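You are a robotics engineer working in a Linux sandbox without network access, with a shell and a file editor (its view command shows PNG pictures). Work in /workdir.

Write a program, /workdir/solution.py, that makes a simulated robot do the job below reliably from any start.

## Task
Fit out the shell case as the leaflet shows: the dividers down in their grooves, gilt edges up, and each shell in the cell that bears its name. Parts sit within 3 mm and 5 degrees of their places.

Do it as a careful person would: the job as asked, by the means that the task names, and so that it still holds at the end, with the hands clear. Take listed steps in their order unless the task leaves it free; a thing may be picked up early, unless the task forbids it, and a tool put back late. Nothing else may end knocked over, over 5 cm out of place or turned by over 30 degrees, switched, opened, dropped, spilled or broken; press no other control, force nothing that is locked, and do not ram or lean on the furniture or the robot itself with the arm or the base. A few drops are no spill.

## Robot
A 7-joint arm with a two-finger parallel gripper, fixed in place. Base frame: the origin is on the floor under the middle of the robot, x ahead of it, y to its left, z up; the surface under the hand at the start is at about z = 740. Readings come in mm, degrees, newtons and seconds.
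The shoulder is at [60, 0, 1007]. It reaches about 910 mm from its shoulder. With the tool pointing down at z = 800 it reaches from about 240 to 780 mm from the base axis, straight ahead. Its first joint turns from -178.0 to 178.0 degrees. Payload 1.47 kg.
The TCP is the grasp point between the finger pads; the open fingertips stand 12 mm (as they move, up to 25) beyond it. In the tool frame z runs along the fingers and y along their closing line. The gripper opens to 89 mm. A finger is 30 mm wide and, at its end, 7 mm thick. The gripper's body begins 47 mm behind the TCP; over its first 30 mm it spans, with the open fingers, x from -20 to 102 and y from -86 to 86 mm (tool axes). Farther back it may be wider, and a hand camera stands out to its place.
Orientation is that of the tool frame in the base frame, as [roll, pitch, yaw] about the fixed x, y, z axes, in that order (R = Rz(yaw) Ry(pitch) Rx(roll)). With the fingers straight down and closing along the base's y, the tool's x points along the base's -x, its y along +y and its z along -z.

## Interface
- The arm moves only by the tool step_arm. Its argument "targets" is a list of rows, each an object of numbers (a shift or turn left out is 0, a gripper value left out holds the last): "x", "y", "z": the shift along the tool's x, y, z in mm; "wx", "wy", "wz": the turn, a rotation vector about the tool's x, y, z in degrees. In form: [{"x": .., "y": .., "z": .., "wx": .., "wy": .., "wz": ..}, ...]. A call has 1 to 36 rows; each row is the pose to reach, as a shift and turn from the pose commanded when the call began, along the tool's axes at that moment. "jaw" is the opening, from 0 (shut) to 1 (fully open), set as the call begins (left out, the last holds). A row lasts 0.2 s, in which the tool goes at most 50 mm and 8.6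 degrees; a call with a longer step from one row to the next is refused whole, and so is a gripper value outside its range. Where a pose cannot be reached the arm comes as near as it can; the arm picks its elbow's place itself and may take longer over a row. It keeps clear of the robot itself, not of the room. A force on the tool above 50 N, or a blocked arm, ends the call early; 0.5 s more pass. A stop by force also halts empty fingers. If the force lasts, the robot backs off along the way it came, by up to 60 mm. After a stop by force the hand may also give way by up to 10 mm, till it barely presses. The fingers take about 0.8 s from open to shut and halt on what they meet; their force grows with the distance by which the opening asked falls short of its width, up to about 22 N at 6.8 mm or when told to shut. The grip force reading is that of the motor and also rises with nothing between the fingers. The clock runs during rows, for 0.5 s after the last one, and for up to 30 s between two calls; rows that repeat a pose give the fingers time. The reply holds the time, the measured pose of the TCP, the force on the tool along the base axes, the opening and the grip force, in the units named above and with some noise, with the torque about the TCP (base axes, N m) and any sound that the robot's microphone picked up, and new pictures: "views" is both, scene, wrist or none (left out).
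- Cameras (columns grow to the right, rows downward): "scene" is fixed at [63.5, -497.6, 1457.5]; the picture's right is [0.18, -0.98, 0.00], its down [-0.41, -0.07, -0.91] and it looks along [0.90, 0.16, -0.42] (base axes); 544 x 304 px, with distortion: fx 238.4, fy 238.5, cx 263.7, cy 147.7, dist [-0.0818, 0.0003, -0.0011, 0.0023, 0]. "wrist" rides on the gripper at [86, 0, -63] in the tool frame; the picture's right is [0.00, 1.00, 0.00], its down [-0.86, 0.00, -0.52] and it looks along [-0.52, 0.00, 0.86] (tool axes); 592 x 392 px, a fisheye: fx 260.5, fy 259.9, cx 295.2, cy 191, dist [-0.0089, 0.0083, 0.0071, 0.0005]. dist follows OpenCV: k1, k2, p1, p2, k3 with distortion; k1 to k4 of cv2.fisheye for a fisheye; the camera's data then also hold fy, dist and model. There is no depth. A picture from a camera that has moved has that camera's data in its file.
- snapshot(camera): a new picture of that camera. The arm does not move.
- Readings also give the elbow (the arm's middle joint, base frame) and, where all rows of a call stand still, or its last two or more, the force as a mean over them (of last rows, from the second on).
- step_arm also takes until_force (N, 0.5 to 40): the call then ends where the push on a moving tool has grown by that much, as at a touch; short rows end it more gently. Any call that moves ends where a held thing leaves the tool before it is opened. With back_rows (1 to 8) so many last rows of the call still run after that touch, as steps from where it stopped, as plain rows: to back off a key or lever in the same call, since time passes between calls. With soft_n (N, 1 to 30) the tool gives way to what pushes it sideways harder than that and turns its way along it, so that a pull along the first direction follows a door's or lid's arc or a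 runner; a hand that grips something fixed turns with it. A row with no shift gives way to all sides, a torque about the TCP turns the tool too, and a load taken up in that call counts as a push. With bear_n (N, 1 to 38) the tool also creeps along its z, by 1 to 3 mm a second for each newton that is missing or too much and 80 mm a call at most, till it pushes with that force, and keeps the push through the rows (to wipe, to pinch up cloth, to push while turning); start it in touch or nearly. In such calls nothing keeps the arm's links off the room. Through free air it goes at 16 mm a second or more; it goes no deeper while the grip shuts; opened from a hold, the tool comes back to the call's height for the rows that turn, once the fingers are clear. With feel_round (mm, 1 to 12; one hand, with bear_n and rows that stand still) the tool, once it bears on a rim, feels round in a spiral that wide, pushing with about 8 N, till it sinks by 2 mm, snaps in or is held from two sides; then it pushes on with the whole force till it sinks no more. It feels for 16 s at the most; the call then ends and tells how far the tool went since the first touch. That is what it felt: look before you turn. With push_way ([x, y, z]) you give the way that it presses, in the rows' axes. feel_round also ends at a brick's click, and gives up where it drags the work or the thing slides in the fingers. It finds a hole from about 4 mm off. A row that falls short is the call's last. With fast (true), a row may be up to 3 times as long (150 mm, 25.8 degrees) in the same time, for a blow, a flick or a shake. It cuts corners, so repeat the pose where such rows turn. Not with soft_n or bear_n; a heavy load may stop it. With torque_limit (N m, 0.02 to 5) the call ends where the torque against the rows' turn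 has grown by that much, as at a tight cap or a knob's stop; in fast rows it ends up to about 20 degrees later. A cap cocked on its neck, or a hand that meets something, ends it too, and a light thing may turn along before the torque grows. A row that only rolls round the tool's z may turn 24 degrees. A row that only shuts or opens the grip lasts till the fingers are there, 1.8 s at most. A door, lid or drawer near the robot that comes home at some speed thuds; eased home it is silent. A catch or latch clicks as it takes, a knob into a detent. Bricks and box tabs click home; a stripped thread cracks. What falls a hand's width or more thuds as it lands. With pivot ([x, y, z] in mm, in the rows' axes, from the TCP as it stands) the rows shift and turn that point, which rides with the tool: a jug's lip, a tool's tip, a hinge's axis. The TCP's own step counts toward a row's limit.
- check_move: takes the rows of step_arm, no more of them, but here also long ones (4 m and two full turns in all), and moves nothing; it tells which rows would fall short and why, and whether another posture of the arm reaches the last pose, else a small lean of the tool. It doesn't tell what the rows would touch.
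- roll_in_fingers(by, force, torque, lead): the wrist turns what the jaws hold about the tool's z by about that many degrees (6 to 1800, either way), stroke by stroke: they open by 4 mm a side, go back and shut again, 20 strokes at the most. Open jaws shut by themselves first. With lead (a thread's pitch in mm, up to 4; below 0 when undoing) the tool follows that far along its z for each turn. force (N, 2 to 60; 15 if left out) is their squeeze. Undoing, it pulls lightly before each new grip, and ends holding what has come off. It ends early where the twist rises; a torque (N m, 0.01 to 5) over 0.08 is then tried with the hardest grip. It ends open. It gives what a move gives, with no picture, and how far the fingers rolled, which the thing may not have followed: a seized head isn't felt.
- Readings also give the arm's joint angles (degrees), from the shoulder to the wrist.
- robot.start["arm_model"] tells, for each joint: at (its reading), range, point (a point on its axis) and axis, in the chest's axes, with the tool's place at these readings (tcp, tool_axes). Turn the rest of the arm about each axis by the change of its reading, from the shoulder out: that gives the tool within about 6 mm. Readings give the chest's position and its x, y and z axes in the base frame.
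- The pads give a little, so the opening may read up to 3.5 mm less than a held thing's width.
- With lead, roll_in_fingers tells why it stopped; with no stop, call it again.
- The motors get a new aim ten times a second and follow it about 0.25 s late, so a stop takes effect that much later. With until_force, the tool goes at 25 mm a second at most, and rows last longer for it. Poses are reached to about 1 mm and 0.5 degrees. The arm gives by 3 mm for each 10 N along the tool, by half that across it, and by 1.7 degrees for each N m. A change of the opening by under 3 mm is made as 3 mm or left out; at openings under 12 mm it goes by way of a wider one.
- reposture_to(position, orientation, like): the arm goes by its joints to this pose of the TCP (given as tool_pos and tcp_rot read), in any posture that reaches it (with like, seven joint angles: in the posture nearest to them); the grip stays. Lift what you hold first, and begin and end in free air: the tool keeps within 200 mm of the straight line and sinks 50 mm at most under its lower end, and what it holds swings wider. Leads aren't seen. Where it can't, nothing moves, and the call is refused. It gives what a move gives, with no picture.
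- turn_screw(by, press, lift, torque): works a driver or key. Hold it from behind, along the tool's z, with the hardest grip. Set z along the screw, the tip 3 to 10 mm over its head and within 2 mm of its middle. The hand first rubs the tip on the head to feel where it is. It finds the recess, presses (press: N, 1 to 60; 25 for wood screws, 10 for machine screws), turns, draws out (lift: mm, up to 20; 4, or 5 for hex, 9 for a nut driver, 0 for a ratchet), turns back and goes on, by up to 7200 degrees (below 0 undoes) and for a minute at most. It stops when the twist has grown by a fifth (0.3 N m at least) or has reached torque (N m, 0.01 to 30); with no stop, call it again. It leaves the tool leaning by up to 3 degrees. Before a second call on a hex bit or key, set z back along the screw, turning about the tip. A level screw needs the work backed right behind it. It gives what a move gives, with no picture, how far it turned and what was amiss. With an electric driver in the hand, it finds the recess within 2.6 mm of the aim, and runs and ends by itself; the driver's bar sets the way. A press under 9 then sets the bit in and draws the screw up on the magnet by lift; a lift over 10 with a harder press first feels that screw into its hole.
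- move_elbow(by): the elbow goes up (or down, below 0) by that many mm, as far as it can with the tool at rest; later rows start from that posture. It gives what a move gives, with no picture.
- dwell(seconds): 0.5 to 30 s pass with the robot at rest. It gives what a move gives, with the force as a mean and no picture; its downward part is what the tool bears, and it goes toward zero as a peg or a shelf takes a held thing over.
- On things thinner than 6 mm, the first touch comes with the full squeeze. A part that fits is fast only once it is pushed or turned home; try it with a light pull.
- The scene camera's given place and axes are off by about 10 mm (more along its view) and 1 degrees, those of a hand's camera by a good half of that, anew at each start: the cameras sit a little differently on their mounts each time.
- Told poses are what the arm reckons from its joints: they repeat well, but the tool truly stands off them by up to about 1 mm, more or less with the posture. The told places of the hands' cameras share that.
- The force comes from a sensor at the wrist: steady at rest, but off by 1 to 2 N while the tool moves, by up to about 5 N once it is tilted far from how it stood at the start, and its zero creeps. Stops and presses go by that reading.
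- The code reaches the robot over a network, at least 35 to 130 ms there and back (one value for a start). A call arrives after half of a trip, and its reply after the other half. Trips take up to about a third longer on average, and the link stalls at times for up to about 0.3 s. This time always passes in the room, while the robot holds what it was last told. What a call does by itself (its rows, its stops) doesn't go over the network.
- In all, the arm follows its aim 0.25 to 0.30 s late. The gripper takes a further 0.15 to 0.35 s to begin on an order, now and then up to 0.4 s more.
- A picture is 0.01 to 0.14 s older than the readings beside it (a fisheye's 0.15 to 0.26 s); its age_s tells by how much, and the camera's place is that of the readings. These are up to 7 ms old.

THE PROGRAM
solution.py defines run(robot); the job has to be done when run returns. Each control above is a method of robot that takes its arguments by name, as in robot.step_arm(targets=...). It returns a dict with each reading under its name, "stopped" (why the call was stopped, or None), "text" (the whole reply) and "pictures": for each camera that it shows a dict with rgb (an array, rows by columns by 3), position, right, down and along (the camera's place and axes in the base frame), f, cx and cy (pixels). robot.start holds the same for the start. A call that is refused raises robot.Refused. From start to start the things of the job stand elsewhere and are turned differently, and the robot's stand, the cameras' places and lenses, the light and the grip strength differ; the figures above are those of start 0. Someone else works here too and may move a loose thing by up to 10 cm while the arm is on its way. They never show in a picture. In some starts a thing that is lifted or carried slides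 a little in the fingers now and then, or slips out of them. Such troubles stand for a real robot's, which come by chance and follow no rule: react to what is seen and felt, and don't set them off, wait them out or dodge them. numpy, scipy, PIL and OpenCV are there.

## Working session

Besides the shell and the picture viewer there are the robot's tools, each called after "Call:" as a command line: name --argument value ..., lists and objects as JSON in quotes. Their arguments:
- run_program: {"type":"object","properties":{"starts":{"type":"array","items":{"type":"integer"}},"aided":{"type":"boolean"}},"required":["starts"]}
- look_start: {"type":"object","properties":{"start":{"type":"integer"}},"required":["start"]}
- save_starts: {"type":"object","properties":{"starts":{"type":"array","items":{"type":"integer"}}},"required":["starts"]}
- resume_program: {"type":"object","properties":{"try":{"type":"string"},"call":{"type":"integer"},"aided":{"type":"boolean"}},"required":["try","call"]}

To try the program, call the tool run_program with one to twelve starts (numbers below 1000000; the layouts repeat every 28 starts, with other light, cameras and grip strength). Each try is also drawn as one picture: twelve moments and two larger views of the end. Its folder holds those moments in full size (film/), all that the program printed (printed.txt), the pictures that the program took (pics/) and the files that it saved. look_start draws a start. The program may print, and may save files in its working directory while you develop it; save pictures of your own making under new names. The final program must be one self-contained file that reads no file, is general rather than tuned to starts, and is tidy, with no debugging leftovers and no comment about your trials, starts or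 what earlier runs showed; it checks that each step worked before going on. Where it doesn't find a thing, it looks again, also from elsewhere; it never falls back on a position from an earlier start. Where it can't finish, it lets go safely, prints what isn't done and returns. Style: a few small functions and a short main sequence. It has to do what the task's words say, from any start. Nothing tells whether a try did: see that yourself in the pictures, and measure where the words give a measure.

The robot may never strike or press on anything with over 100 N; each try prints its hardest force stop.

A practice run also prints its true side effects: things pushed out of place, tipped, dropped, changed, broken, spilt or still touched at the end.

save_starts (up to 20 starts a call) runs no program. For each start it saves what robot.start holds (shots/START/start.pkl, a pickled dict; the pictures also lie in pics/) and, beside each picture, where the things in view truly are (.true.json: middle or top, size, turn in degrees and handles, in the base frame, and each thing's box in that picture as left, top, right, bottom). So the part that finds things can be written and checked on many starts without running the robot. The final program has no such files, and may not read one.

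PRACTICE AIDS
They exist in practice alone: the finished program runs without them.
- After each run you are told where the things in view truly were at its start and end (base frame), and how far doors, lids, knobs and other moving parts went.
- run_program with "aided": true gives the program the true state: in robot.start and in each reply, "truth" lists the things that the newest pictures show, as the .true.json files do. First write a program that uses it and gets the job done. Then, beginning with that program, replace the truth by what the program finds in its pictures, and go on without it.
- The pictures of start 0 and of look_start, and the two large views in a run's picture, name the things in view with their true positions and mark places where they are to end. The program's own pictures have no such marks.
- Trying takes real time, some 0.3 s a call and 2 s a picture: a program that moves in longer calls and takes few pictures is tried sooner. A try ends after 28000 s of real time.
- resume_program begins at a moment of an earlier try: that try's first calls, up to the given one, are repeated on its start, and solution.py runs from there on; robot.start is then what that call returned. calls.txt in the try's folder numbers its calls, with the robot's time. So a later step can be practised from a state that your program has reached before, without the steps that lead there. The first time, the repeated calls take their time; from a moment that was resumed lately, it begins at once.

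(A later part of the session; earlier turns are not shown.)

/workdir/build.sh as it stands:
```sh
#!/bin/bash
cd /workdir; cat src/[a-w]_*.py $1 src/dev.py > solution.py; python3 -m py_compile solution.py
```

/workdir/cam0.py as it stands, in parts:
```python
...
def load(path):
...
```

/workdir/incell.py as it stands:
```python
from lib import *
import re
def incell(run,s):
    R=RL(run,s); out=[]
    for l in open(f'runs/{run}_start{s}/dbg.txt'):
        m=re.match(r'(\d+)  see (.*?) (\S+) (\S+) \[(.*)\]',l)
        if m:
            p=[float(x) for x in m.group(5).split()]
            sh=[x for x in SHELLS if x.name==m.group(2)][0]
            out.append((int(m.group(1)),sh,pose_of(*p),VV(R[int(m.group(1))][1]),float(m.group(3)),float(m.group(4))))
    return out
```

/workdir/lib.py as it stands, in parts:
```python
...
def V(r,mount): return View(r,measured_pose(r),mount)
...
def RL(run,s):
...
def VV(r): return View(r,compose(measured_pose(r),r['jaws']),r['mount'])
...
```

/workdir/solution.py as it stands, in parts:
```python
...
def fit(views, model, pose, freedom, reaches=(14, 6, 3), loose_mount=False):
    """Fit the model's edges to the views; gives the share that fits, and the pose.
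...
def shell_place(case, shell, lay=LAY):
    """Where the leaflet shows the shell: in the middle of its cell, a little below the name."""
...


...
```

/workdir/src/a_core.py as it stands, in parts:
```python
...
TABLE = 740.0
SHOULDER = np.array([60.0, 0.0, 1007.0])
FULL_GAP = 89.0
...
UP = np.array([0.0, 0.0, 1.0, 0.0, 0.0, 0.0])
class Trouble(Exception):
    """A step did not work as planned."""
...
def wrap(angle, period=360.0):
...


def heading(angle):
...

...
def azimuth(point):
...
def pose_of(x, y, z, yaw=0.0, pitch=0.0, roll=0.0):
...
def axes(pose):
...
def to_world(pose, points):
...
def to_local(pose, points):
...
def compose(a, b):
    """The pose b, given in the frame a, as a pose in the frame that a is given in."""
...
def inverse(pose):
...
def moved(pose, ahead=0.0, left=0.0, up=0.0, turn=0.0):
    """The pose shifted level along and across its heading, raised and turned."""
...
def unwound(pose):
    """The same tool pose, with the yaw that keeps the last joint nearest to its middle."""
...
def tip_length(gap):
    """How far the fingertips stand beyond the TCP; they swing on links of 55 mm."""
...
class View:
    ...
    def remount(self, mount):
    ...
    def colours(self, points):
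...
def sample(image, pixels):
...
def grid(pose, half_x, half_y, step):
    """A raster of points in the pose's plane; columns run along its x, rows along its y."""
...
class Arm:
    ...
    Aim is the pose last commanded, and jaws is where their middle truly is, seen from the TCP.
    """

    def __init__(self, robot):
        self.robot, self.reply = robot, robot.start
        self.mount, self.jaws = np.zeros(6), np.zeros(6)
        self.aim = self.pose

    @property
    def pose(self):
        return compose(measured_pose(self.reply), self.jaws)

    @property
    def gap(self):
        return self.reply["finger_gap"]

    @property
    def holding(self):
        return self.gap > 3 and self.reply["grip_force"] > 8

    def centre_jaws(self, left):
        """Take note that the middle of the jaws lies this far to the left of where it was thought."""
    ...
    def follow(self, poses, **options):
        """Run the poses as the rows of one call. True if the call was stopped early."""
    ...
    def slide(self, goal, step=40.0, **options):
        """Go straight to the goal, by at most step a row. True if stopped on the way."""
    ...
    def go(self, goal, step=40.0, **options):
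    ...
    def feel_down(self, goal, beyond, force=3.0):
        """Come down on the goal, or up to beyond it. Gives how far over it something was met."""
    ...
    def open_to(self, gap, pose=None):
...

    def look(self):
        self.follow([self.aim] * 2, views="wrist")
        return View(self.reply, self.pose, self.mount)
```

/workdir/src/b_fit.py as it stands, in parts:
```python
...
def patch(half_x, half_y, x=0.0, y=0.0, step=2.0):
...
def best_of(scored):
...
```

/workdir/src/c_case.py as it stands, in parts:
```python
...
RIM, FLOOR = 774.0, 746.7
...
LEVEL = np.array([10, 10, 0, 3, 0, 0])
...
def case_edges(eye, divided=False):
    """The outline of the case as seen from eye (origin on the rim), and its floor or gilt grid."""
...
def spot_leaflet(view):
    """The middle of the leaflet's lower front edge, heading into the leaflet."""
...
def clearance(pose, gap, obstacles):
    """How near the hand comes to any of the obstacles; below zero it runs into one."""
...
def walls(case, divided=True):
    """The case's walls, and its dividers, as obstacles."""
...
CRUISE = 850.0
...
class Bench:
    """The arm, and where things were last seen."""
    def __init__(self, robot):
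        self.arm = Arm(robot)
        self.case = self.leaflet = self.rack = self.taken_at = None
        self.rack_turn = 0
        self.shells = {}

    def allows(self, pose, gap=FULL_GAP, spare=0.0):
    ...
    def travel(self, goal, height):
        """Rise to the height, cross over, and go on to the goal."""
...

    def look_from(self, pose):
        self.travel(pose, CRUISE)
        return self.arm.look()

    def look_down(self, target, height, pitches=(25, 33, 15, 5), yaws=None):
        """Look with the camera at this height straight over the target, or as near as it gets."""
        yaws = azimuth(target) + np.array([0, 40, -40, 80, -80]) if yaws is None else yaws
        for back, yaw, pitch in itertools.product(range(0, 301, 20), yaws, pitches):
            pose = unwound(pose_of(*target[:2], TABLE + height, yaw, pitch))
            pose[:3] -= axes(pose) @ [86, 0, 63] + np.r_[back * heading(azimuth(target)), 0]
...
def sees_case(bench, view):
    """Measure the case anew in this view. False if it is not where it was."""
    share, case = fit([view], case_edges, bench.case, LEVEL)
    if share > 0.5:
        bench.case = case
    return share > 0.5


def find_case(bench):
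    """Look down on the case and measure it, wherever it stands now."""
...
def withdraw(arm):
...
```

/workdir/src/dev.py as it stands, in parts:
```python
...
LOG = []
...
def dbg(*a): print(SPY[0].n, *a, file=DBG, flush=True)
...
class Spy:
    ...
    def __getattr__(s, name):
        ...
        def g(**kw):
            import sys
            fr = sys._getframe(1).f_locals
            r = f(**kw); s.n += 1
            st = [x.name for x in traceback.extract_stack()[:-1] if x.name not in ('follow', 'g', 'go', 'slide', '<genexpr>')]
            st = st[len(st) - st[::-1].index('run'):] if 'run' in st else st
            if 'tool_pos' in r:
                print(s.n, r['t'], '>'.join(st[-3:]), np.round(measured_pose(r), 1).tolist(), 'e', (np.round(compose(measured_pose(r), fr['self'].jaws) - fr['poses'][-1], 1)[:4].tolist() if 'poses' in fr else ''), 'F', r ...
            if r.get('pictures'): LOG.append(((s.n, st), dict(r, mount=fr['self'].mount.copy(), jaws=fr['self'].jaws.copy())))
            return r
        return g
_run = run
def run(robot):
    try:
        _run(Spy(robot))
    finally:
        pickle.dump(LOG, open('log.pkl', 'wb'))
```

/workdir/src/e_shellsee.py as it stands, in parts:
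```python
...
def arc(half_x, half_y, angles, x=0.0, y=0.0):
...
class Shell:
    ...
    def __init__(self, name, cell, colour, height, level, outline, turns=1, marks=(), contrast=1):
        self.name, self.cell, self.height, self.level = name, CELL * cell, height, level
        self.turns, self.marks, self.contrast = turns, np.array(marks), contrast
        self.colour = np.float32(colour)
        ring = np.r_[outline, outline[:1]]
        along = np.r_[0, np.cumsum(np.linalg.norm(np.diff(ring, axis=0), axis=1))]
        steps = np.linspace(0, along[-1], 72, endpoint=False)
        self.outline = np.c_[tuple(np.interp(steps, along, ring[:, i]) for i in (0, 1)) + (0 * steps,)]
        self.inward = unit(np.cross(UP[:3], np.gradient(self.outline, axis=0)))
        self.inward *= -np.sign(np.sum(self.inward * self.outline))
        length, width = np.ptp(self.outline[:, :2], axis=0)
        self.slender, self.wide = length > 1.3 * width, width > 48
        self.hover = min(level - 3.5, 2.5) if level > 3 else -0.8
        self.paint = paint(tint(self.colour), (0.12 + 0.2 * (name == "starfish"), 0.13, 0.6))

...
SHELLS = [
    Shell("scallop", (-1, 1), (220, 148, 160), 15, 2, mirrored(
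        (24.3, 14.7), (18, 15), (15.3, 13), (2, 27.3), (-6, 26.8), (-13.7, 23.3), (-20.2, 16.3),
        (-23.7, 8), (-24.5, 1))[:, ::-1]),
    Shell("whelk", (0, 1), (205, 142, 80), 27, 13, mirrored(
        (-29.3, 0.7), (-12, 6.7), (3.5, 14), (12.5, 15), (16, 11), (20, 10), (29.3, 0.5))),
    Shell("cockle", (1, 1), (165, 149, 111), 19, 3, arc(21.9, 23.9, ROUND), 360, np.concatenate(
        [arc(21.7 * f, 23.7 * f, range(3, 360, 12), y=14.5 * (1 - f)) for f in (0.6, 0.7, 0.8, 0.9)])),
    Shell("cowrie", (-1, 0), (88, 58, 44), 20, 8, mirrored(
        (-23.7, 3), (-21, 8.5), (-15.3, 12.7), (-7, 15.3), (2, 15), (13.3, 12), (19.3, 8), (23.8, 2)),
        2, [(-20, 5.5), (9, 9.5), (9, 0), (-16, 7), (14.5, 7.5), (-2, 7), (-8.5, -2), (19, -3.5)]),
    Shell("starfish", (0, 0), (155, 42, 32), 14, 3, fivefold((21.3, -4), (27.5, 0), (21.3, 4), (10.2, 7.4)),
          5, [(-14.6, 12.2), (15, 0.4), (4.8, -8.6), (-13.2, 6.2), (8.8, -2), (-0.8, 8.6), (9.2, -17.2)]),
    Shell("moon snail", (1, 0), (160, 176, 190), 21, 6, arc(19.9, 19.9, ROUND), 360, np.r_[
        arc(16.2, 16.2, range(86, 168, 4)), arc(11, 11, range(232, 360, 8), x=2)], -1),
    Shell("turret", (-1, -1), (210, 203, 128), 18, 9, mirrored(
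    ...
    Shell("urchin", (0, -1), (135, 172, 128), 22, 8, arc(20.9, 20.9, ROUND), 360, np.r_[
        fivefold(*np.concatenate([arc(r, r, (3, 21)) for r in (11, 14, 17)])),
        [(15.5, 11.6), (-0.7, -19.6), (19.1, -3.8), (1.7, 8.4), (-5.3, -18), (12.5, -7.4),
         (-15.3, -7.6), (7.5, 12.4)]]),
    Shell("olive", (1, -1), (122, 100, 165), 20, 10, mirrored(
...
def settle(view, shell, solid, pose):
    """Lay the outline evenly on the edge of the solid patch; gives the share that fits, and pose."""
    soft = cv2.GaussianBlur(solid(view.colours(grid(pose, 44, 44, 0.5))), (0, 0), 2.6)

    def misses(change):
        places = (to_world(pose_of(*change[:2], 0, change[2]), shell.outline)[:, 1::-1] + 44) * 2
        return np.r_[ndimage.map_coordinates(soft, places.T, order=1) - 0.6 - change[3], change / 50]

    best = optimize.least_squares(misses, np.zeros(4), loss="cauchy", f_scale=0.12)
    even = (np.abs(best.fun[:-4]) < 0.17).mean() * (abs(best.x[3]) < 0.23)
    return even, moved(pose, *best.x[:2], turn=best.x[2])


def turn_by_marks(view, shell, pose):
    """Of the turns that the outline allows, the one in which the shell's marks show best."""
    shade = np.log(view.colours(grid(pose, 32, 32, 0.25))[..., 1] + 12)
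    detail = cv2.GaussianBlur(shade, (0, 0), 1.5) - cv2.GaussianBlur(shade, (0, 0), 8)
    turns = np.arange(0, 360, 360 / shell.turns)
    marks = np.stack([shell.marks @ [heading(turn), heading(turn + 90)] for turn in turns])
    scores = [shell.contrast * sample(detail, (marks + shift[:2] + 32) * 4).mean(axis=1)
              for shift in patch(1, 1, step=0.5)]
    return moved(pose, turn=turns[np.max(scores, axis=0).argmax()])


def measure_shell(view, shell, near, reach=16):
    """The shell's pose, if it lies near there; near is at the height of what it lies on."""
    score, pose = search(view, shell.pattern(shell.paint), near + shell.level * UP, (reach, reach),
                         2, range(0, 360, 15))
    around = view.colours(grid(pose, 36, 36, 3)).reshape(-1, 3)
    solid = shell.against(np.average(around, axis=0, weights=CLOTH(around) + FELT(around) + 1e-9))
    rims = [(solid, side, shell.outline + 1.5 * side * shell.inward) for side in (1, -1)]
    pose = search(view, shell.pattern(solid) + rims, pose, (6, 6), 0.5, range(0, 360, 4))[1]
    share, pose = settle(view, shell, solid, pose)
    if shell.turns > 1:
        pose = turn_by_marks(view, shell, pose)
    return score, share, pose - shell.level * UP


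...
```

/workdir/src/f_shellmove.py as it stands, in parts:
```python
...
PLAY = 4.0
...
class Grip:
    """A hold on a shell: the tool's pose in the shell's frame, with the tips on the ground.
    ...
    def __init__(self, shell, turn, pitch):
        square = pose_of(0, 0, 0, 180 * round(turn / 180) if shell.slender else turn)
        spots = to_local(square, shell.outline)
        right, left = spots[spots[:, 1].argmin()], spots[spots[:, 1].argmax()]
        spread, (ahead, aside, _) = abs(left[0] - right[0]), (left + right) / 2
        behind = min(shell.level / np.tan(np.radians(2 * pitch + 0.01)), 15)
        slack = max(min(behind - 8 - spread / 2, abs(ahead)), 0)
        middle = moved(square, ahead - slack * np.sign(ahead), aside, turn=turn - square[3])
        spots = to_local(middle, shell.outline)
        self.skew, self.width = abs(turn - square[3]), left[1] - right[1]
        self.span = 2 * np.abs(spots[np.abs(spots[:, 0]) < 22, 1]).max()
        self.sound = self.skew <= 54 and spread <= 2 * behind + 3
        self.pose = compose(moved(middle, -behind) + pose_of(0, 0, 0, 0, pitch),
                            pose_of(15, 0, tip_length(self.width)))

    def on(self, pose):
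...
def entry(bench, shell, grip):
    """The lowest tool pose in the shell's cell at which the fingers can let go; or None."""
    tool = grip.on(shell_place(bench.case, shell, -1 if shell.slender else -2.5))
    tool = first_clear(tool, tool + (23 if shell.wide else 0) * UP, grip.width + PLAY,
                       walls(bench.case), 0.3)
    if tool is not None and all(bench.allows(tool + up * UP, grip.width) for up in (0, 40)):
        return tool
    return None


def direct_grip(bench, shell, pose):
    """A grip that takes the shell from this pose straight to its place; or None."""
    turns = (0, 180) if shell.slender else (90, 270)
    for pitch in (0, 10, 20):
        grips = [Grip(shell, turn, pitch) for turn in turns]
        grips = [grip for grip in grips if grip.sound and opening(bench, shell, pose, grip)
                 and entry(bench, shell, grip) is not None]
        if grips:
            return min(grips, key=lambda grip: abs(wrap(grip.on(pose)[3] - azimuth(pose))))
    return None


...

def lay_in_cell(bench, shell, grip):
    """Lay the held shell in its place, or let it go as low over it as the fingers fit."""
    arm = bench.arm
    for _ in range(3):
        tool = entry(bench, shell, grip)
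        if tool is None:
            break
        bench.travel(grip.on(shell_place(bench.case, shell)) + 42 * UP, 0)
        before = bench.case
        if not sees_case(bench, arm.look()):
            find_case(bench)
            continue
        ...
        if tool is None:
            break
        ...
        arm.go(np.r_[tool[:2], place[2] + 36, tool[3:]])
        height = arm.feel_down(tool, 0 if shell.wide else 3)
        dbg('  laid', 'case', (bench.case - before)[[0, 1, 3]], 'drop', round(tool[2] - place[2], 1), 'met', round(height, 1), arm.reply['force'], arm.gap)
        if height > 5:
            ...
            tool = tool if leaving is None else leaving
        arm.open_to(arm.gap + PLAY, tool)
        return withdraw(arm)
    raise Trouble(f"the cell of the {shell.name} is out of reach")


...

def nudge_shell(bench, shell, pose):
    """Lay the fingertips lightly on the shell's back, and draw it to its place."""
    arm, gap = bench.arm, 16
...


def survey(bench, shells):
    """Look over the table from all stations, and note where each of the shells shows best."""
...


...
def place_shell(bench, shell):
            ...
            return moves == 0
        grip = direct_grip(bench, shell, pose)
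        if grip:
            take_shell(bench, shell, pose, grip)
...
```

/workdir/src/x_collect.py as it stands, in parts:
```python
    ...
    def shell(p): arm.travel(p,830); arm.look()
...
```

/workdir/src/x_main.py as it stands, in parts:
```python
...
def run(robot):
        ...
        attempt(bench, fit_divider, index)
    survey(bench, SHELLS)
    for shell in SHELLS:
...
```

View /workdir/view/a.png

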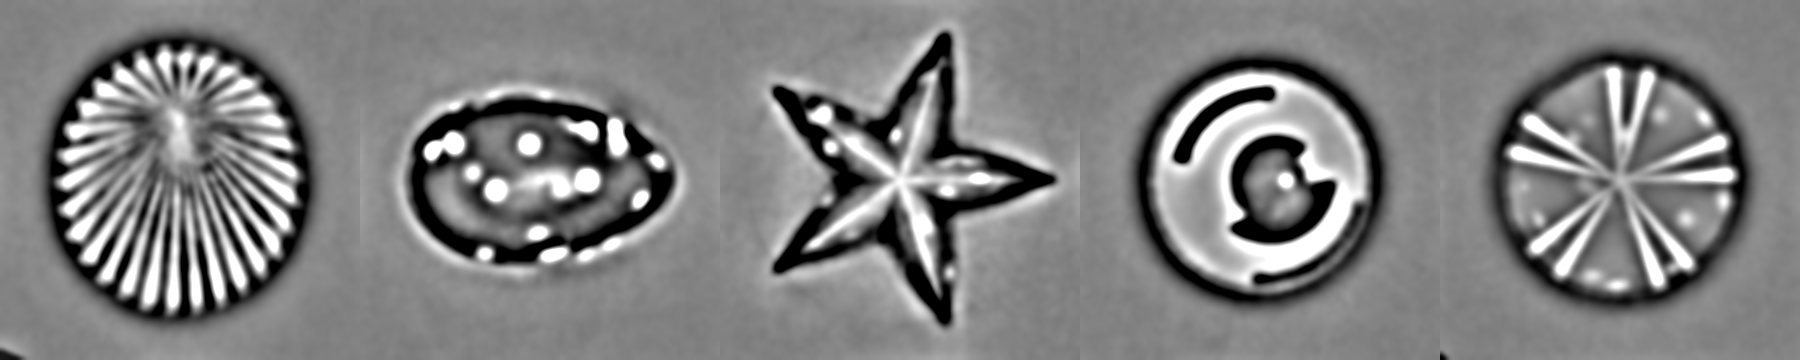

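```bash
cd /workdir && cat > t2.py <<'E'
from incell import *
out=pickle.load(open('details.pkl','rb'))
def ribs(fs,y=10.7): return np.concatenate([arc(21.8*f,23.9*f,np.arange(0,360,12)+2.6,y=y*(1-f)) for f in fs])
def curve(d,m,turns,sh):
    M=np.stack([m@[heading(t),heading(t+90)] for t in turns])
    return np.max([sample(d,(M+s[:2]+32)*4).mean(axis=1) for s in patch(sh,sh,step=.25 if sh<1 else .5)],axis=0)
T=np.arange(-180,180)
print([n for n,d in out['cockle']])
for name,m,sh in (('.6-.9',ribs((.6,.7,.8,.9)),1),('.6-.9',ribs((.6,.7,.8,.9)),.5),('.4-.9',ribs(np.arange(.4,.91,.1)),.5),('.3-.7',ribs(np.arange(.3,.71,.05)),.5),('.35-.8',ribs(np.arange(.35,.81,.05)),.5),('.35-.8',ribs(np.arange(.35,.81,.05)),1),('.35-.8',ribs(np.arange(.35,.81,.05)),.25)):
    r=[]
    for n,d in out['cockle']:
        c=curve(d,m,T,sh); b=c.argmax(); o=c[np.abs(wrap(T-T[b]))>7].max()
        t=T[b]+(float(n.split(':')[1]) if n[0]=='c' else 0)
        r.append('%d/%d'%(wrap(t),100*(1-o/c[b])))
    print(name,sh,' '.join(r))
E
python t2.py
```

```text
['t1', 't2', 't3', 't4', 't5', 't7', 't9', 't13', 't15', 't17', 't25', 't27', 'c1_348:10', 'c1_360:-2', 'c4_570:10', 'c4_582:164', 'c4_594:-5', 'c5_407:-2']
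.6-.9 1 0/7 0/8 0/8 0/6 0/6 0/7 1/6 0/3 0/8 1/7 0/9 0/6 10/0 -1/8 -1/5 -2/0 -4/6 -1/4
.6-.9 0.5 0/7 0/14 0/7 1/6 0/6 0/7 1/6 0/6 0/8 1/7 1/9 1/7 -2/1 -1/6 -1/20 -2/20 -4/15 -2/8
.4-.9 0.5 0/12 0/17 0/12 1/8 0/14 0/15 1/9 0/14 0/17 1/11 0/20 1/19 -2/4 -1/7 -1/21 -2/24 -4/18 -2/13
.3-.7 0.5 0/20 0/19 1/43 0/6 0/30 0/13 -60/3 0/33 0/46 1/17 0/35 1/10 10/0 11/0 -1/14 -2/16 -5/13 -2/23
.35-.8 0.5 0/15 0/15 1/24 0/8 0/19 0/11 1/11 0/21 0/26 1/10 1/26 1/15 -2/2 -1/5 -1/19 -2/20 -5/13 -2/18
.35-.8 1 0/11 0/10 1/9 0/10 0/12 0/7 1/13 0/12 0/11 1/9 0/9 0/2 -2/0 -1/1 10/1 -2/0 8/0 10/3
.35-.8 0.25 0/25 0/27 1/40 0/9 0/30 0/26 0/8 0/39 0/38 1/20 1/38 1/33 -2/18 -1/14 -1/16 -2/15 -5/17 -2/21
```

```bash
cd /workdir && python - <<'E'
s=open('src/e_shellsee.py').read()
s=s.replace('''        [arc(21.7 * f, 23.7 * f, range(3, 360, 12), y=14.5 * (1 - f)) for f in (0.6, 0.7, 0.8, 0.9)])),''','''        [arc(21.8 * f, 23.9 * f, np.arange(3, 360, 12), y=10.7 * (1 - f))
         for f in np.arange(0.35, 0.83, 0.05)])),''')
s=s.replace("2, [(-20, 5.5), (9, 9.5), (9, 0), (-16, 7), (14.5, 7.5), (-2, 7), (-8.5, -2), (19, -3.5)]),","2, [(-19.3, 5.3), (8.5, 9), (8.4, 0), (-15.2, 6.7), (13.8, 7.1), (-1.9, 6.5), (-7.9, -1.9)]),")
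s=s.replace("5, [(-14.6, 12.2), (15, 0.4), (4.8, -8.6), (-13.2, 6.2), (8.8, -2), (-0.8, 8.6), (9.2, -17.2)]),","5, [(-13.9, 11.6), (14.1, 0.4), (4.5, -8.1), (-12.4, 5.8), (8.2, -1.9), (-0.7, 8.1), (8.8, -16.4)]),")
s=s.replace("arc(16.2, 16.2, range(86, 168, 4)), arc(11, 11, range(232, 360, 8), x=2)], -1),","arc(15.2, 15.2, range(86, 168, 4)), arc(10.1, 10.1, range(232, 360, 8), x=1.9)], -1),")
s=s.replace('''for r in (11, 14, 17)])),
        [(15.5, 11.6), (-0.7, -19.6), (19.1, -3.8), (1.7, 8.4), (-5.3, -18), (12.5, -7.4),
         (-15.3, -7.6), (7.5, 12.4)]]),''','''for r in (11, 15)])),
        [(14.9, 11.1), (-0.7, -18.9), (18.4, -3.7), (1.6, 7.7), (-5.1, -17.2), (11.7, -6.9),
         (-14.4, -7.2), (7, 11.6)]]),''')
old=s[s.index("    shade = np.log(view.colours(grid(pose, 32"):s.index("    detail = ")]
new='''    dome = grid(np.zeros(6), 32, 32, 0.25)
    bulge = 1 - np.sum((dome[..., :2] / shell.outline[:, :2].max(axis=0)) ** 2, axis=-1)
    dome[..., 2] = (shell.height - shell.level) * np.sqrt(np.maximum(bulge, 0))
    shade = np.log(view.colours(to_world(pose, dome))[..., 1] + 12)
'''
s=s.replace(old,new).replace("for shift in patch(1, 1, step=0.5)]","for shift in patch(0.3, 0.3, step=0.3)]")
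s=s.replace("pose, (6, 6), 0.5, range(0, 360, 4))[1]","pose, (10, 10), 0.5, range(0, 360, 4))[1]")
s=s.replace("(abs(best.x[3]) < 0.23)","(abs(best.x[3]) < 0.36)")
s=s.replace("    return moved(pose, turn=turns[np.max(scores, axis=0).argmax()])","    MARG.append((turns, np.max(scores, axis=0)))\n    return moved(pose, turn=turns[np.max(scores, axis=0).argmax()])")
s=s.replace("    return even, moved","    BX.append(best.x[3])\n    return even, moved")
open('/tmp/e.py','w').write(s)
open('src/e_shellsee.py','w').write(s.replace("    MARG.append((turns, np.max(scores, axis=0)))\n","").replace("    BX.append(best.x[3])\n",""))
E
cat > t2.py <<'E'
from incell import *
MARG=[];BX=[]
exec(open('/tmp/e.py').read())
D=pickle.load(open('shellviews.pkl','rb'))
IC={s:incell('013',s) for s in (1,4,5)}
def marg(sh):
    if sh.turns==1: return ''
    T,c=MARG[-1]; b=c.argmax(); o=c[np.abs(wrap(T-T[b]))>9].max(); return '/m%d'%(100*(1-o/c[b]))
for sh in SHELLS:
    r=[]
    for s,rr,mount,tp,_ in D[sh.name.split()[0]]:
        v=V(rr,mount); sc,share,p=measure_shell(v,sh,pose_of(*tp[:2],TABLE))
        r.append('%.0f%s'%(wrap(p[3]-tp[3]),marg(sh))+('!%.2f,%.2f'%(share,BX[-1]) if share<.8 or abs(BX[-1])>.25 else ''))
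    r.append('|')
    for s,cy in ((1,172.4),(4,268.7),(5,180.3)):
        n=0
        for k,q,p,v,sc,share in IC[s]:
            if q.name==sh.name and p[2]>745 and sc>.2 and n<4:
                n+=1; sc,share,p=measure_shell(v,sh,p)
                r.append('%.0f%s'%(wrap(p[3]-cy),marg(sh))+('!%.2f,%.2f'%(share,BX[-1]) if share<.8 or abs(BX[-1])>.25 else ''))
    print(sh.name,' '.join(r))
E
python t2.py
```

```text
scallop 0 0 1 0 -1 -0 -0 -0 -0 0 1 -0 | 3
whelk 1 0 0 1 1 1 0 0 0 0 -0 0 | -1 3
cockle -0/m21 1/m24 -0/m40 -1/m9 1/m27 1/m20 -1/m8 -0/m35 -0/m34 0/m15 -0/m34 1/m30 | -2/m16 -2/m9 -1/m18 -2/m19 -5/m15 -3/m21 -2/m22
cowrie 1/m102 0/m104 -1/m99 1/m95 -1/m94 1/m95 -1/m104 0/m99 -1/m99 0/m104 -2/m107 1/m95 | -1/m100 -1/m101!0.76,-0.24 -0/m102
starfish 0/m78 0/m89 0/m93 0/m102 -0/m89 1/m92 0/m57 -0/m74 -0/m84 0/m95 -0/m82 -0/m81 | 10/m98 9/m92 9/m92 9/m102 19/m85 19/m77 19/m82 19/m80
moon snail 1/m13 -0/m10 0/m13 0/m12 -1/m9 -1/m9 -2/m13 -1/m12 -1/m13 -2/m11 -0/m13 -0/m12 | 0/m11!0.81,-0.29 -1/m14
turret 1 1 1 0 1 0 0 -0 -0 0 0 -0 | -1 -0 -9 -9
urchin 1/m10 0/m18 0/m18 0/m10 0/m13 -0/m15 0/m7 0/m12 -0/m21 -1/m16 1/m15 -0/m14 | -0/m15 0/m14 -1/m17 1/m19 -0/m15
olive -0 0 1 1 0 1 -0 -0 -0 0 -1 -0 | 0 3 -0
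```

```bash
cd /workdir && python - <<'E'
s=open('src/a_core.py').read()
s=s.replace('''    def look(self):
''','''    def straighten(self):
        """Take the present pose anew with the elbow up, in line with the shoulder and the hand."""
        way = azimuth(self.aim)
        like = [way, 10, 0, 120, 0, 50, wrap(way - self.aim[3])]
        try:
            self.reply = self.robot.reposture_to(position=self.reply["tool_pos"],
                                                 orientation=self.reply["tcp_rot"],
                                                 like=np.float64(like).tolist())
        except self.robot.Refused:
            return
        self.aim = self.pose

    def look(self):
''')
open('src/a_core.py','w').write(s)
s=open('src/c_case.py').read()
s=s.replace('''        self.rack_turn = 0
''','''        self.rack_turn, self.divided = 0, False
''')
s=s.replace("share, case = fit([view], case_edges, bench.case, LEVEL)\n    if share","share, case = fit([view], lambda eye: case_edges(eye, bench.divided), bench.case, LEVEL)\n    if share")
s=s.replace('''    def look_from(self, pose):
''','''    def look_from(self, pose):
        arm = self.arm
        joints = arm.reply["joint angles"]
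        if not arm.holding and (abs(joints[2]) > 50 or joints[5] < 0):
            way = azimuth(arm.aim)
            arm.slide(np.r_[arm.aim[:2], max(arm.aim[2], CRUISE), arm.aim[3:]])
            arm.slide(pose_of(*(SHOULDER[:2] + 420 * heading(way)), 960, way))
            arm.straighten()
''')
open('src/c_case.py','w').write(s)
s=open('src/dev.py').read()
s=s.replace("            if r.get('pictures'):","""            if BENCH: STATES[s.n] = state_of(BENCH[0])
            if r.get('pictures'):""")
s=s.replace("_run = run\n","""BENCH, STATES = [], {}
_init = Bench.__init__
def _bench_init(self, robot):
    _init(self, robot); BENCH[:] = [self]
    if 'STATE' in globals():
        for k, v in STATE.items():
            if k == 'shells': self.shells = {q: np.array(v[q.name]) for q in SHELLS if q.name in v}
            elif k in ('mount', 'jaws'): setattr(self.arm, k, np.array(v))
            else: setattr(self, k, np.array(v) if isinstance(v, list) else v)
        self.arm.aim = self.arm.pose
Bench.__init__ = _bench_init
def state_of(b):
    L = lambda v: np.round(v, 3).tolist() if isinstance(v, (np.ndarray, np.floating)) else v
    d = {k: L(v) for k, v in vars(b).items() if k not in ('arm', 'shells')}
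    return dict(d, mount=L(b.arm.mount), jaws=L(b.arm.jaws), shells={q.name: L(v) for q, v in b.shells.items()})
_run = run
""").replace("        pickle.dump(LOG, open('log.pkl', 'wb'))","        pickle.dump(LOG, open('log.pkl', 'wb')); pickle.dump(STATES, open('states.pkl', 'wb'))")
open('src/dev.py','w').write(s)
E
cat > resume.sh <<'E'
#!/bin/bash
# resume.sh main run_dir call : builds solution.py with the bench state of that moment
./build.sh $1
python - <<P >> solution.py
import pickle
print('STATE =', pickle.load(open('runs/$2/states.pkl','rb'))[$3])
P
E
chmod +x resume.sh; python - <<'E'
from lib import *
for s,cy,n in ((5,(496.5,275.5,180.3),None),(1,(568.5,155.7,172.4),None),(4,(594.3,302.2,268.7),None)):
    R=RL('013',s); ks=sorted(R); r=R[ks[-1]][1]
    v0=VV(R[ks[1]][1]); v0.remount(r['mount'])
    lf=spot_leaflet(v0)
    case=fit([VV(r)],lambda e:case_edges(e,True),pose_of(*cy[:2],RIM,cy[2]),LEVEL); print(s,ks[-1],lf,case,r['jaws'])
    st=dict(case=case[1].tolist(),leaflet=lf.tolist(),mount=r['mount'].tolist(),jaws=r['jaws'].tolist(),divided=True,rack_middle=[0,900,740,0,0,0],shells={})
    pickle.dump({k:st for k in range(1400)},open(f'runs/013_start{s}/states.pkl','wb'))
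E
cat > src/x_nudge.py <<'E'

def see(bench, shell):
    bench.arm.open_to(FULL_GAP)
    near = shell_place(bench.case, shell)
    view = bench.look_down(near, 170)
    ok = sees_case(bench, view)
    score, share, pose = measure_shell(view, shell, near)
    off = compose(inverse(shell_place(bench.case, shell)), pose); off[3] = wrap(off[3])
    return pose, off[[0, 1, 3]], (ok, round(score, 2), round(share, 2))

def press(bench, shell, pose, turn, gap, cx, cy, dx, dy, dyaw, depth=1.8):
    arm = bench.arm
    best = None
    for t in (turn, turn + 180):
        touch = compose(pose_of(cx, cy, 0, t), tip_length(gap) * UP)
        start = unwound(compose(pose, touch))
        if best is None or abs(start[3] - azimuth(start)) < abs(best[0][3] - azimuth(start)): best = start, touch
    start, touch = best
    end = compose(moved(pose, dx, dy, turn=dyaw), touch); end[3] = start[3] + dyaw
    arm.open_to(gap)
    bench.travel(start + 32 * UP, RIM + 40)
    f0 = np.array(arm.reply['force']); t0 = arm.reply['ft_torque'][2]
    arm.slide(start + 2 * UP, 1.5, until_force=2.5)
    h = arm.pose[2] - start[2]
    down = (h - depth) * UP
    arm.go(start + down); f1 = arm.reply['force'] - f0
    arm.follow(np.linspace(start, end, 9)[1:] + down); f2 = arm.reply['force'] - f0
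    tz = arm.reply['ft_torque'][2] - t0
    withdraw(arm)
    return 'h %.1f' % h, f1, f2, round(tz, 2)

def run(robot):
    bench = Bench(robot)
    find_case(bench)
    S = {s.name.split()[0]: s for s in SHELLS}
    last = None
    for name, *args in TESTS:
        shell = S[name]
        if last != name: pose, off, q = see(bench, shell)
        last = name
        info = press(bench, shell, pose, *args)
        pose, off2, q = see(bench, shell)
        dbg(name, args, 'from', off, 'moved', off2 - off, *info, q)
        off = off2

TESTS = [('starfish', 90, 35, 1.8, 0, 0, 0, -10), ('starfish', 90, 40, 2, 0, 0, 0, -10), ('starfish', 90, 28, 1.5, 0, 0, 0, -10), ('starfish', 90, 35, 1.8, 0, -1, 2.5, 0),
         ('cockle', 90, 34, 0, 0, 0, 0, 10), ('cockle', 90, 28, 0, 0, 0, 0, -10), ('cockle', 90, 34, 0, 0, 2, -2, 0),
         ('scallop', 90, 42, 0, 0, 0, 0, -10), ('scallop', 90, 36, 0, 0, 0, 0, 10), ('scallop', 90, 42, 0, 0, 1.5, -2, 0),
         ('turret', 0, 14, -19, 0, 0, 0, 10), ('turret', 90, 22, -13, 0, 0, 0, 10), ('turret', 0, 14, -19, 0, 2, 2, 0),
         ('olive', 0, 15, 3, 0, 0, 0, 10), ('olive', 90, 36, 0, 0, 0, 0, -10), ('olive', 0, 15, 3, 0, 2, 2, 0),
         ('moon', 90, 30, 0, 0, 0, 0, 10), ('moon', 90, 30, 0, 0, -2, -2, -10),
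         ('urchin', 90, 32, 0, 0, 0, 0, 10), ('urchin', 90, 32, 0, 0, -2, -2, -10)]
E
./resume.sh src/x_nudge.py 013_start5 736; tail -3 runs/013_start5/calls.txt
```

```text
5 740 [793. 271. 740.   0.   0.   0.] (np.float64(1.0), array([495.97, 271.53, 774.  , 180.31,  -0.  ,   0.  ])) [ 0.   -1.16  0.    0.    0.    0.  ]
1 970 [811. 154. 740.   2.   0.   0.] (np.float64(1.0), array([568.91, 156.25, 774.  , 172.44,  -0.  ,   0.  ])) [ 0.   -0.73  0.    0.    0.    0.  ]
4 1246 [796. 313. 740.   0.   0.   0.] (np.float64(0.8423236514522822), array([590.55, 301.84, 774.  , 269.32,  -0.  ,   0.  ])) [ 0.   -0.64  0.    0.    0.    0.  ]
738 1154.2 s step_arm
739 1155.4 s step_arm
740 1156.3 s step_arm
```

Call:
resume_program --try "013_start5" --call 736

```text
start 5: the program ran to its end; ended at 1613 s after 290 calls; force stops 0; side effects: none; picture: runs/014_start5/film.png
truly, at the start (base frame, mm): shell case middle [495.0, 272.0, 757.0], turned -180.0 degrees; long divider middle [440.0, 593.0, 760.0], turned -3.0 degrees; long divider middle [437.0, 545.0, 760.0], turned -3.0 degrees; short divider middle [435.0, 498.0, 760.0], turned -3.0 degrees; short divider middle [432.0, 450.0, 760.0], turned -3.0 degrees; small scallop shell middle [470.0, -87.0, 747.0], turned -52.0 degrees; small whelk shell middle [678.0, 197.0, 753.0], turned -118.0 degrees; small cockle shell middle [643.0, 48.0, 750.0], turned 84.0 degrees; small cowrie shell middle [383.0, 10.0, 750.0], turned -73.0 degrees; small red starfish middle [750.0, -18.0, 747.0], turned 170.0 degrees; small moon snail shell middle [555.0, 23.0, 750.0], turned 80.0 degrees; small turret shell middle [703.0, 98.0, 749.0], turned 86.0 degrees; small urchin shell middle [566.0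, -166.0, 751.0], turned 41.0 degrees; small olive shell middle [441.0, 87.0, 750.0], turned -111.0 degrees; divider block middle [436.0, 522.0, 747.0], turned -3.0 degrees; shell case leaflet middle [888.0, 267.0, 873.0], turned -90.0 degrees
truly, at the end (base frame, mm): shell case middle [495.0, 272.0, 757.0], turned -180.0 degrees; long divider middle [495.0, 238.0, 760.0], turned -180.0 degrees; long divider middle [495.0, 307.0, 760.0], turned 0.0 degrees; short divider middle [455.0, 272.0, 760.0], turned 90.0 degrees; short divider middle [535.0, 273.0, 760.0], turned 90.0 degrees; small scallop shell middle [575.0, 208.0, 753.0], turned -178.0 degrees; small whelk shell middle [678.0, 196.0, 753.0], turned -118.0 degrees; small cockle shell middle [412.0, 206.0, 756.0], turned -179.0 degrees; small cowrie shell middle [383.0, 10.0, 750.0], turned -73.0 degrees; small red starfish middle [495.0, 278.0, 753.0], turned -176.0 degrees; small moon snail shell middle [417.0, 275.0, 756.0], turned 180.0 degrees; small turret shell middle [578.0, 347.0, 755.0], turned 171.0 degrees; small urchin shell middle [495.0, 345.0, 757.0], turned -179.0 degrees; small olive shell middle [411.0, 344.0, 756.0], turned 179.0 degrees; divider block middle [436.0, 520.0, 747.0], turned -3.0 degrees; shell case leaflet middle [888.0, 267.0, 873.0], turned -90.0 degrees
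```

```bash
cd /workdir && cat runs/014_start5/dbg.txt; head -8 runs/014_start5/calls_log.txt | sed -E 's/ F \[.* j \[/ j[/' | cut -c1-250; grep -c straighten runs/014_start5/calls_log.txt
```

```text
21 starfish [90, 35, 1.8, 0, 0, 0, -10] from [ 0.1 -2.1 18.4] moved [-0.1  0.3 -7.5] h 5.5 [-0.8 -0.2  3.6] [0.7 0.7 3.2] 0.01 (np.True_, np.float32(0.47), np.float64(0.9))
34 starfish [90, 40, 2, 0, 0, 0, -10] from [ 0.  -1.8 10.9] moved [ 0.2  0.5 -5.9] h 4.5 [-0.1 -0.4  2.3] [ 0.1 -0.4  2.9] 0.02 (np.True_, np.float32(0.48), np.float64(0.92))
46 starfish [90, 28, 1.5, 0, 0, 0, -10] from [ 0.2 -1.3  5. ] moved [-0.1  0.1 -1. ] h 6.8 [0.1 0.6 2.9] [-0.7 -0.3  3.7] 0.0 (np.True_, np.float32(0.49), np.float64(0.93))
58 starfish [90, 35, 1.8, 0, -1, 2.5, 0] from [ 0.1 -1.2  4. ] moved [-0.   0.1  0.1] h 5.8 [-1.  -1.1  3.5] [-1.7  1.3  3.6] -0.01 (np.True_, np.float32(0.5), np.float64(0.9))
77 cockle [90, 34, 0, 0, 0, 0, 10] from [-0.4  2.  -2. ] moved [0.1 0.8 5.2] h 8.8 [-0.5 -0.4  3.2] [-0.1  0.1  3. ] -0.02 (np.True_, np.float32(0.65), np.float64(0.83))
89 cockle [90, 28, 0, 0, 0, 0, -10] from [-0.3  2.8  3.3] moved [-0.   0.1 -3.8] h 12.6 [-0.5 -0.1  1.8] [-1.1 -0.3  2.5] 0.0 (np.True_, np.float32(0.67), np.float64(0.83))
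101 cockle [90, 34, 0, 0, 2, -2, 0] from [-0.4  2.9 -0.6] moved [ 2.  -1.4 -1.7] h 9.2 [-1.  -0.4  3. ] [ 1.2 -1.3  2.9] 0.0 (np.True_, np.float32(0.64), np.float64(0.83))
120 scallop [90, 42, 0, 0, 0, 0, -10] from [-0.4  0.2  2.1] moved [ 0.4  0.3 -1. ] h 6.3 [-0.7 -0.5  3. ] [-0.2 -0.1  2.4] 0.01 (np.True_, np.float32(0.39), np.float64(0.9))
132 scallop [90, 36, 0, 0, 0, 0, 10] from [-0.   0.5  1.1] moved [0.  0.6 1. ] h 8.6 [-0.5 -0.5  3.4] [-0.6  0.3  2.9] -0.01 (np.True_, np.float32(0.42), np.float64(0.94))
144 scallop [90, 42, 0, 0, 1.5, -2, 0] from [0.  1.1 2.1] moved [ 1.1 -1.   0.3] h 6.2 [-0.9 -0.3  3.2] [ 0.4 -1.5  3.2] -0.01 (np.True_, np.float32(0.4), np.float64(0.92))
161 turret [0, 14, -19, 0, 0, 0, 10] from [-1.4 -1.  -9.2] moved [-0. -0.  0.] h 26.9 [-1.6 -0.9  3.1] [-0.2 -0.2 -0.5] 0.0 (np.True_, np.float32(0.51), np.float64(1.0))
173 turret [90, 22, -13, 0, 0, 0, 10] from [-1.4 -1.  -9.1] moved [-0.1  0.1 -0.1] h 19.1 [-1.6 -1.   3.4] [ 0.5 -0.9  3.2] -0.04 (np.True_, np.float32(0.48), np.float64(0.97))
185 turret [0, 14, -19, 0, 2, 2, 0] from [-1.5 -0.9 -9.3] moved [ 0.  0. -0.] h 26.8 [-1.5 -0.8  2.9] [1.  1.1 2.4] 0.0 (np.True_, np.float32(0.47), np.float64(1.0))
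204 olive [0, 15, 3, 0, 0, 0, 10] from [-0.7 -0.  -0.2] moved [ 1.  -0.   7.1] h 14.2 [ 0.1 -1.4  3.6] [-0.6  1.1  3.1] 0.0 (np.True_, np.float32(0.45), np.float64(0.97))
216 olive [90, 36, 0, 0, 0, 0, -10] from [ 0.2 -0.   6.9] moved [ 0.7  0.5 -9.9] h 14.2 [-0.8 -0.9  4. ] [1.1 1.  2.2] 0.01 (np.True_, np.float32(0.45), np.float64(0.97))
228 olive [0, 15, 3, 0, 2, 2, 0] from [ 0.9  0.5 -3. ] moved [1.9 1.2 1.5] h 14.8 [-0.9 -1.   3.3] [1.1 1.1 2.4] -0.01 (np.True_, np.float32(0.46), np.float64(0.97))
247 moon [90, 30, 0, 0, 0, 0, 10] from [ 0.6  1.5 -0.3] moved [-0.8 -0.   0.2] h 14.1 [-0.6  0.   1.3] [ 0.1 -0.1 -0.1] 0.0 (np.True_, np.float32(0.61), np.float64(0.88))
259 moon [90, 30, 0, 0, -2, -2, -10] from [-0.1  1.4 -0.1] moved [-2.8 -0.2 -0.9] h 14.4 [ 0.  -0.1  0.6] [0.2 0.  0.1] 0.0 (np.True_, np.float32(0.58), np.float64(0.83))
278 urchin [90, 32, 0, 0, 0, 0, 10] from [0.5 2.  0.2] moved [0.9 0.4 5.7] h 12.1 [-0.5 -0.6  3.3] [0.3 0.  2.7] 0.0 (np.True_, np.float32(0.55), np.float64(0.86))
290 urchin [90, 32, 0, 0, -2, -2, -10] from [1.5 2.4 5.9] moved [-1.9 -1.6 -5.2] h 12.4 [-0.5  0.1  1.2] [-0.5 -0.1  1.4] 0.01 (np.True_, np.float32(0.55), np.float64(0.89))
1 1153.0 find_case>look_down>look_from [365.3, 298.5, 850.0, 44.1, 14.9, 0.0] e [0.4, 0.3, 0.0, 0.0] j[-67, 13, 109, 148, -28, 23, 21] {}  
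2 1154.2 find_case>look_down>look_from [360.5, 293.4, 959.8, 44.2, 0.3, -0.1] e [0.2, -0.3, -0.2, -0.0] j[-68, 21, 118, 127, -21, 64, 17] {}  
3 1157.4 look_down>look_from>straighten [360.7, 293.4, 959.5, 44.3, 0.5, -0.1] e  j[44, -9, 1, 128, 0, 60, 0] {'position': [360.5, 293.4, 959.8], 'orientation': [179.9, -0.3, 44.2], 'like': [44.207853695576475, 10.0, 0.0, 120.0, 0.0, 50.0, 0.0]}  
4 1158.8 look_down>look_from>travel [438.5, 236.5, 886.7, 31.8, 14.6, 0.1] e [-0.2, -0.7, -0.2, -0.1] j[37, -6, -5, 143, -1, 28, 1] {}  
5 1159.8 look_down>look_from>look [438.6, 236.8, 887.0, 31.9, 14.8, -0.1] e [-0.0, -0.2, 0.2, 0.0] j[37, -6, -5, 143, -1, 28, 1] {}  
6 1160.8 see>open_to [438.7, 236.8, 887.0, 31.9, 14.8, -0.1] e [0.1, -0.2, 0.2, 0.0] j[37, -6, -5, 143, -1, 28, 1] {'jaw': 1.0}  
7 1161.6 look_down>look_from>travel [441.4, 241.0, 850.4, 31.9, 14.8, -0.1] e [0.2, 0.2, 0.4, -0.2] j[37, -1, -5, 144, -1, 21, 1] {}  
8 1162.4 look_down>look_from>travel [440.4, 240.3, 827.0, 31.9, 14.8, -0.1] e [-0.8, -0.5, 0.1, -0.2] j[37, 3, -4, 145, 0, 17, 0] {}  
1
```

```bash
cd /workdir && python - <<'E'
s=open('src/f_shellmove.py').read()
old=s[s.index('def nudge_shell'):s.index('def survey')]
new='''def pinches(bench, shell, pose, goal):
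    """Ways to draw the shell to the goal by its flanks: worth, gap, width, first and last pose."""
    off, obstacles = compose(inverse(pose), goal), walls(bench.case)
    twist, shift = np.clip(wrap(off[3]), -30, 30), np.hypot(*off[:2])
    for turn in range(0, 360, 180 if shell.slender else 18):
        grip = Grip(shell, turn, 0)
        ends = [grip.on(pose), grip.on(np.r_[goal[:3], pose[3] + twist, 0, 0])]
        ends[1][3] = ends[0][3] + twist
        gap = next((gap for gap in np.arange(grip.width + 8, 5, -1)
                    if all(clearance(end, gap, obstacles) > 1 for end in ends)), 0)
        if gap and all(bench.allows(end + up * UP, gap) for end in ends for up in (0, 40)):
            along = abs(heading(turn + 90) @ off[:2]) / max(shift, abs(twist), 1)
            yield min(gap / grip.width, 1.1) + 0.4 * along, gap, grip.width, *ends


def draw_shell(bench, shell, pose, goal):
    """Pinch the shell in its cell as low down as the fingers fit, and draw it to the goal."""
    arm, ways = bench.arm, list(pinches(bench, shell, pose, goal))
    if not ways:
        raise Trouble(f"the {shell.name} cannot be reached in its cell")
    _, gap, width, start, end = best_of(ways)
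    arm.open_to(gap)
    bench.travel(start + 32 * UP, RIM + 40)
    rest = arm.force
    arm.slide(start - 2 * UP, 1.5, until_force=2.5)
    height = arm.pose[2] - start[2]
    if height < shell.height + 2:
        down = (height - 0.5) * UP if height > 2 else max(shell.hover, 0) * UP
        arm.open_to(min(gap, width - 2) - 4, start + down)
        f = arm.force - rest, arm.gap, arm.reply['grip_force']
        arm.follow(np.linspace(start, end, 9)[1:] + down)
        dbg('  draw', 'turn', round(wrap(start[3] - pose[3])), 'gap', round(gap, 1), round(width, 1), 'h', round(height, 1), *f, arm.force - rest)
        arm.open_to(min(arm.gap + PLAY, gap))
    else: dbg('  draw blocked', height)
    come_free(arm, rest)


'''
s=s.replace(old,new)
s=s.replace('''def lay_in_cell(''','''def come_free(arm, rest):
    """Withdraw from a cell, but not while a finger leans on a divider and would lift it."""
    for _ in range(3):
        push = (arm.force - rest) @ axes(arm.aim)[:, 1]
        if abs(push) < 0.8:
            break
        dbg('  unload', round(push, 1))
        arm.slide(moved(arm.aim, left=0.5 * np.sign(push)))
    withdraw(arm)


def lay_in_cell(''')
s=s.replace('''        height = arm.feel_down(tool, 0 if shell.wide else 3)
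''','''        rest, height = arm.force, arm.feel_down(tool, 0 if shell.wide else 3)
''').replace('''        arm.open_to(arm.gap + PLAY, tool)
        return withdraw(arm)''','''        arm.open_to(arm.gap + PLAY, tool)
        return come_free(arm, rest)''')
s=s.replace("(23 if shell.wide else 0)","(30 if shell.wide else 0)")
s=s.replace("    turns = (0, 180) if shell.slender else (90, 270)\n","").replace("for turn in turns]\n        grips = [grip for","for turn in shell.holds]\n        grips = [grip for")
s=s.replace("        spots = to_local(square, shell.outline)\n","        spots = to_local(square, shell.outline[shell.outline[:, 0] > shell.waist])\n")
s=s.replace("        middle = moved(square, ahead - slack","        if shell.waist > -30:\n            ahead, slack = (shell.waist + 15) * heading(square[3])[0], 0\n        middle = moved(square, ahead - slack")
s=s.replace("nudge_shell(bench, shell, pose)\n        else","draw_shell(bench, shell, pose, shell_place(bench.case, shell))\n        else")
s=s.replace("        grip = direct_grip(bench, shell, pose)\n        if grip:","        grip = np.hypot(*off[:2]) > 25 and direct_grip(bench, shell, pose)\n        if grip:")
open('src/f_shellmove.py','w').write(s)
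s=open('src/e_shellsee.py').read()
s=s.replace('''        self.hover =''','''        self.holds = (72, 108, 252, 288) if name == "starfish" else (0, 180) if self.slender else (90, 270)
        self.waist = -13 if name == "turret" else -99
        self.hover =''')
open('src/e_shellsee.py','w').write(s)
s=open('src/a_core.py').read()
s=s.replace('''    @property
    def holding''','''    @property
    def force(self):
        return np.array(self.reply["force"])

    @property
    def holding''')
open('src/a_core.py','w').write(s)
s=open('src/x_main.py').read()
s=s.replace("    survey(bench, SHELLS)","    bench.divided = True\n    survey(bench, SHELLS)")
open('src/x_main.py','w').write(s)
s=open('src/x_nudge.py').read()
s=s[:s.index('def press')]+'''def run(robot):
    bench = Bench(robot)
    find_case(bench)
    S = {s.name.split()[0]: s for s in SHELLS}
    last = None
    for name, *args in TESTS:
        shell = S[name]
        if last != name: pose, off, q = see(bench, shell)
        last = name
        try: draw_shell(bench, shell, pose, moved(shell_place(bench.case, shell), args[0], args[1], turn=args[2]))
        except Trouble as t: dbg(t)
        pose, off2, q = see(bench, shell)
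        dbg(name, 'from', off, 'to', args, 'got', off2, '' if q[0] and q[2] > .7 else q, [(t['centre'], t['yaw']) for t in bench.arm.reply.get('truth', []) if name in t['name']])
        off = off2

TESTS = [(n, *a) for n in ('turret', 'starfish', 'cockle', 'scallop', 'olive', 'moon', 'urchin') for a in ((0, 0, 0), (2.5, -2.5, 0), (0, 0, 0), (0, 0, 9), (0, 0, 0))]
'''
open('src/x_nudge.py','w').write(s)
E
./resume.sh src/x_nudge.py 013_start5 736
```

```text
(no output)
```

Call:
resume_program --try "013_start5" --call 736 --aided true

```text
start 5: the program ran to its end; ended at 2082 s after 502 calls; force stops 0; side effects: none; picture: runs/015_start5/film.png
truly, at the start (base frame, mm): shell case middle [495.0, 272.0, 757.0], turned -180.0 degrees; long divider middle [440.0, 593.0, 760.0], turned -3.0 degrees; long divider middle [437.0, 545.0, 760.0], turned -3.0 degrees; short divider middle [435.0, 498.0, 760.0], turned -3.0 degrees; short divider middle [432.0, 450.0, 760.0], turned -3.0 degrees; small scallop shell middle [470.0, -87.0, 747.0], turned -52.0 degrees; small whelk shell middle [678.0, 197.0, 753.0], turned -118.0 degrees; small cockle shell middle [643.0, 48.0, 750.0], turned 84.0 degrees; small cowrie shell middle [383.0, 10.0, 750.0], turned -73.0 degrees; small red starfish middle [750.0, -18.0, 747.0], turned 170.0 degrees; small moon snail shell middle [555.0, 23.0, 750.0], turned 80.0 degrees; small turret shell middle [703.0, 98.0, 749.0], turned 86.0 degrees; small urchin shell middle [566.0, -166.0, 751.0], turned 41.0 degrees; small olive shell middle [441.0, 87.0, 750.0], turned -111.0 degrees; divider block middle [436.0, 522.0, 747.0], turned -3.0 degrees; shell case leaflet middle [888.0, 267.0, 873.0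], turned -90.0 degrees
truly, at the end (base frame, mm): shell case middle [495.0, 273.0, 757.0], turned -180.0 degrees; long divider middle [495.0, 238.0, 760.0], turned -180.0 degrees; long divider middle [495.0, 307.0, 760.0], turned 0.0 degrees; short divider middle [455.0, 273.0, 760.0], turned 90.0 degrees; short divider middle [535.0, 273.0, 760.0], turned 90.0 degrees; small scallop shell middle [577.0, 208.0, 753.0], turned 179.0 degrees; small whelk shell middle [678.0, 196.0, 753.0], turned -118.0 degrees; small cockle shell middle [415.0, 207.0, 756.0], turned -179.0 degrees; small cowrie shell middle [383.0, 10.0, 750.0], turned -73.0 degrees; small red starfish middle [495.0, 278.0, 753.0], turned -161.0 degrees; small moon snail shell middle [415.0, 277.0, 756.0], turned -177.0 degrees; small turret shell middle [578.0, 345.0, 755.0], turned 178.0 degrees; small urchin shell middle [495.0, 347.0, 757.0], turned -179.0 degrees; small olive shell middle [413.0, 344.0, 756.0], turned -177.0 degrees; divider block middle [436.0, 520.0, 747.0], turned -3.0 degrees; shell case leaflet middle [888.0, 267.0, 873.0], turned -90.0 degrees
```

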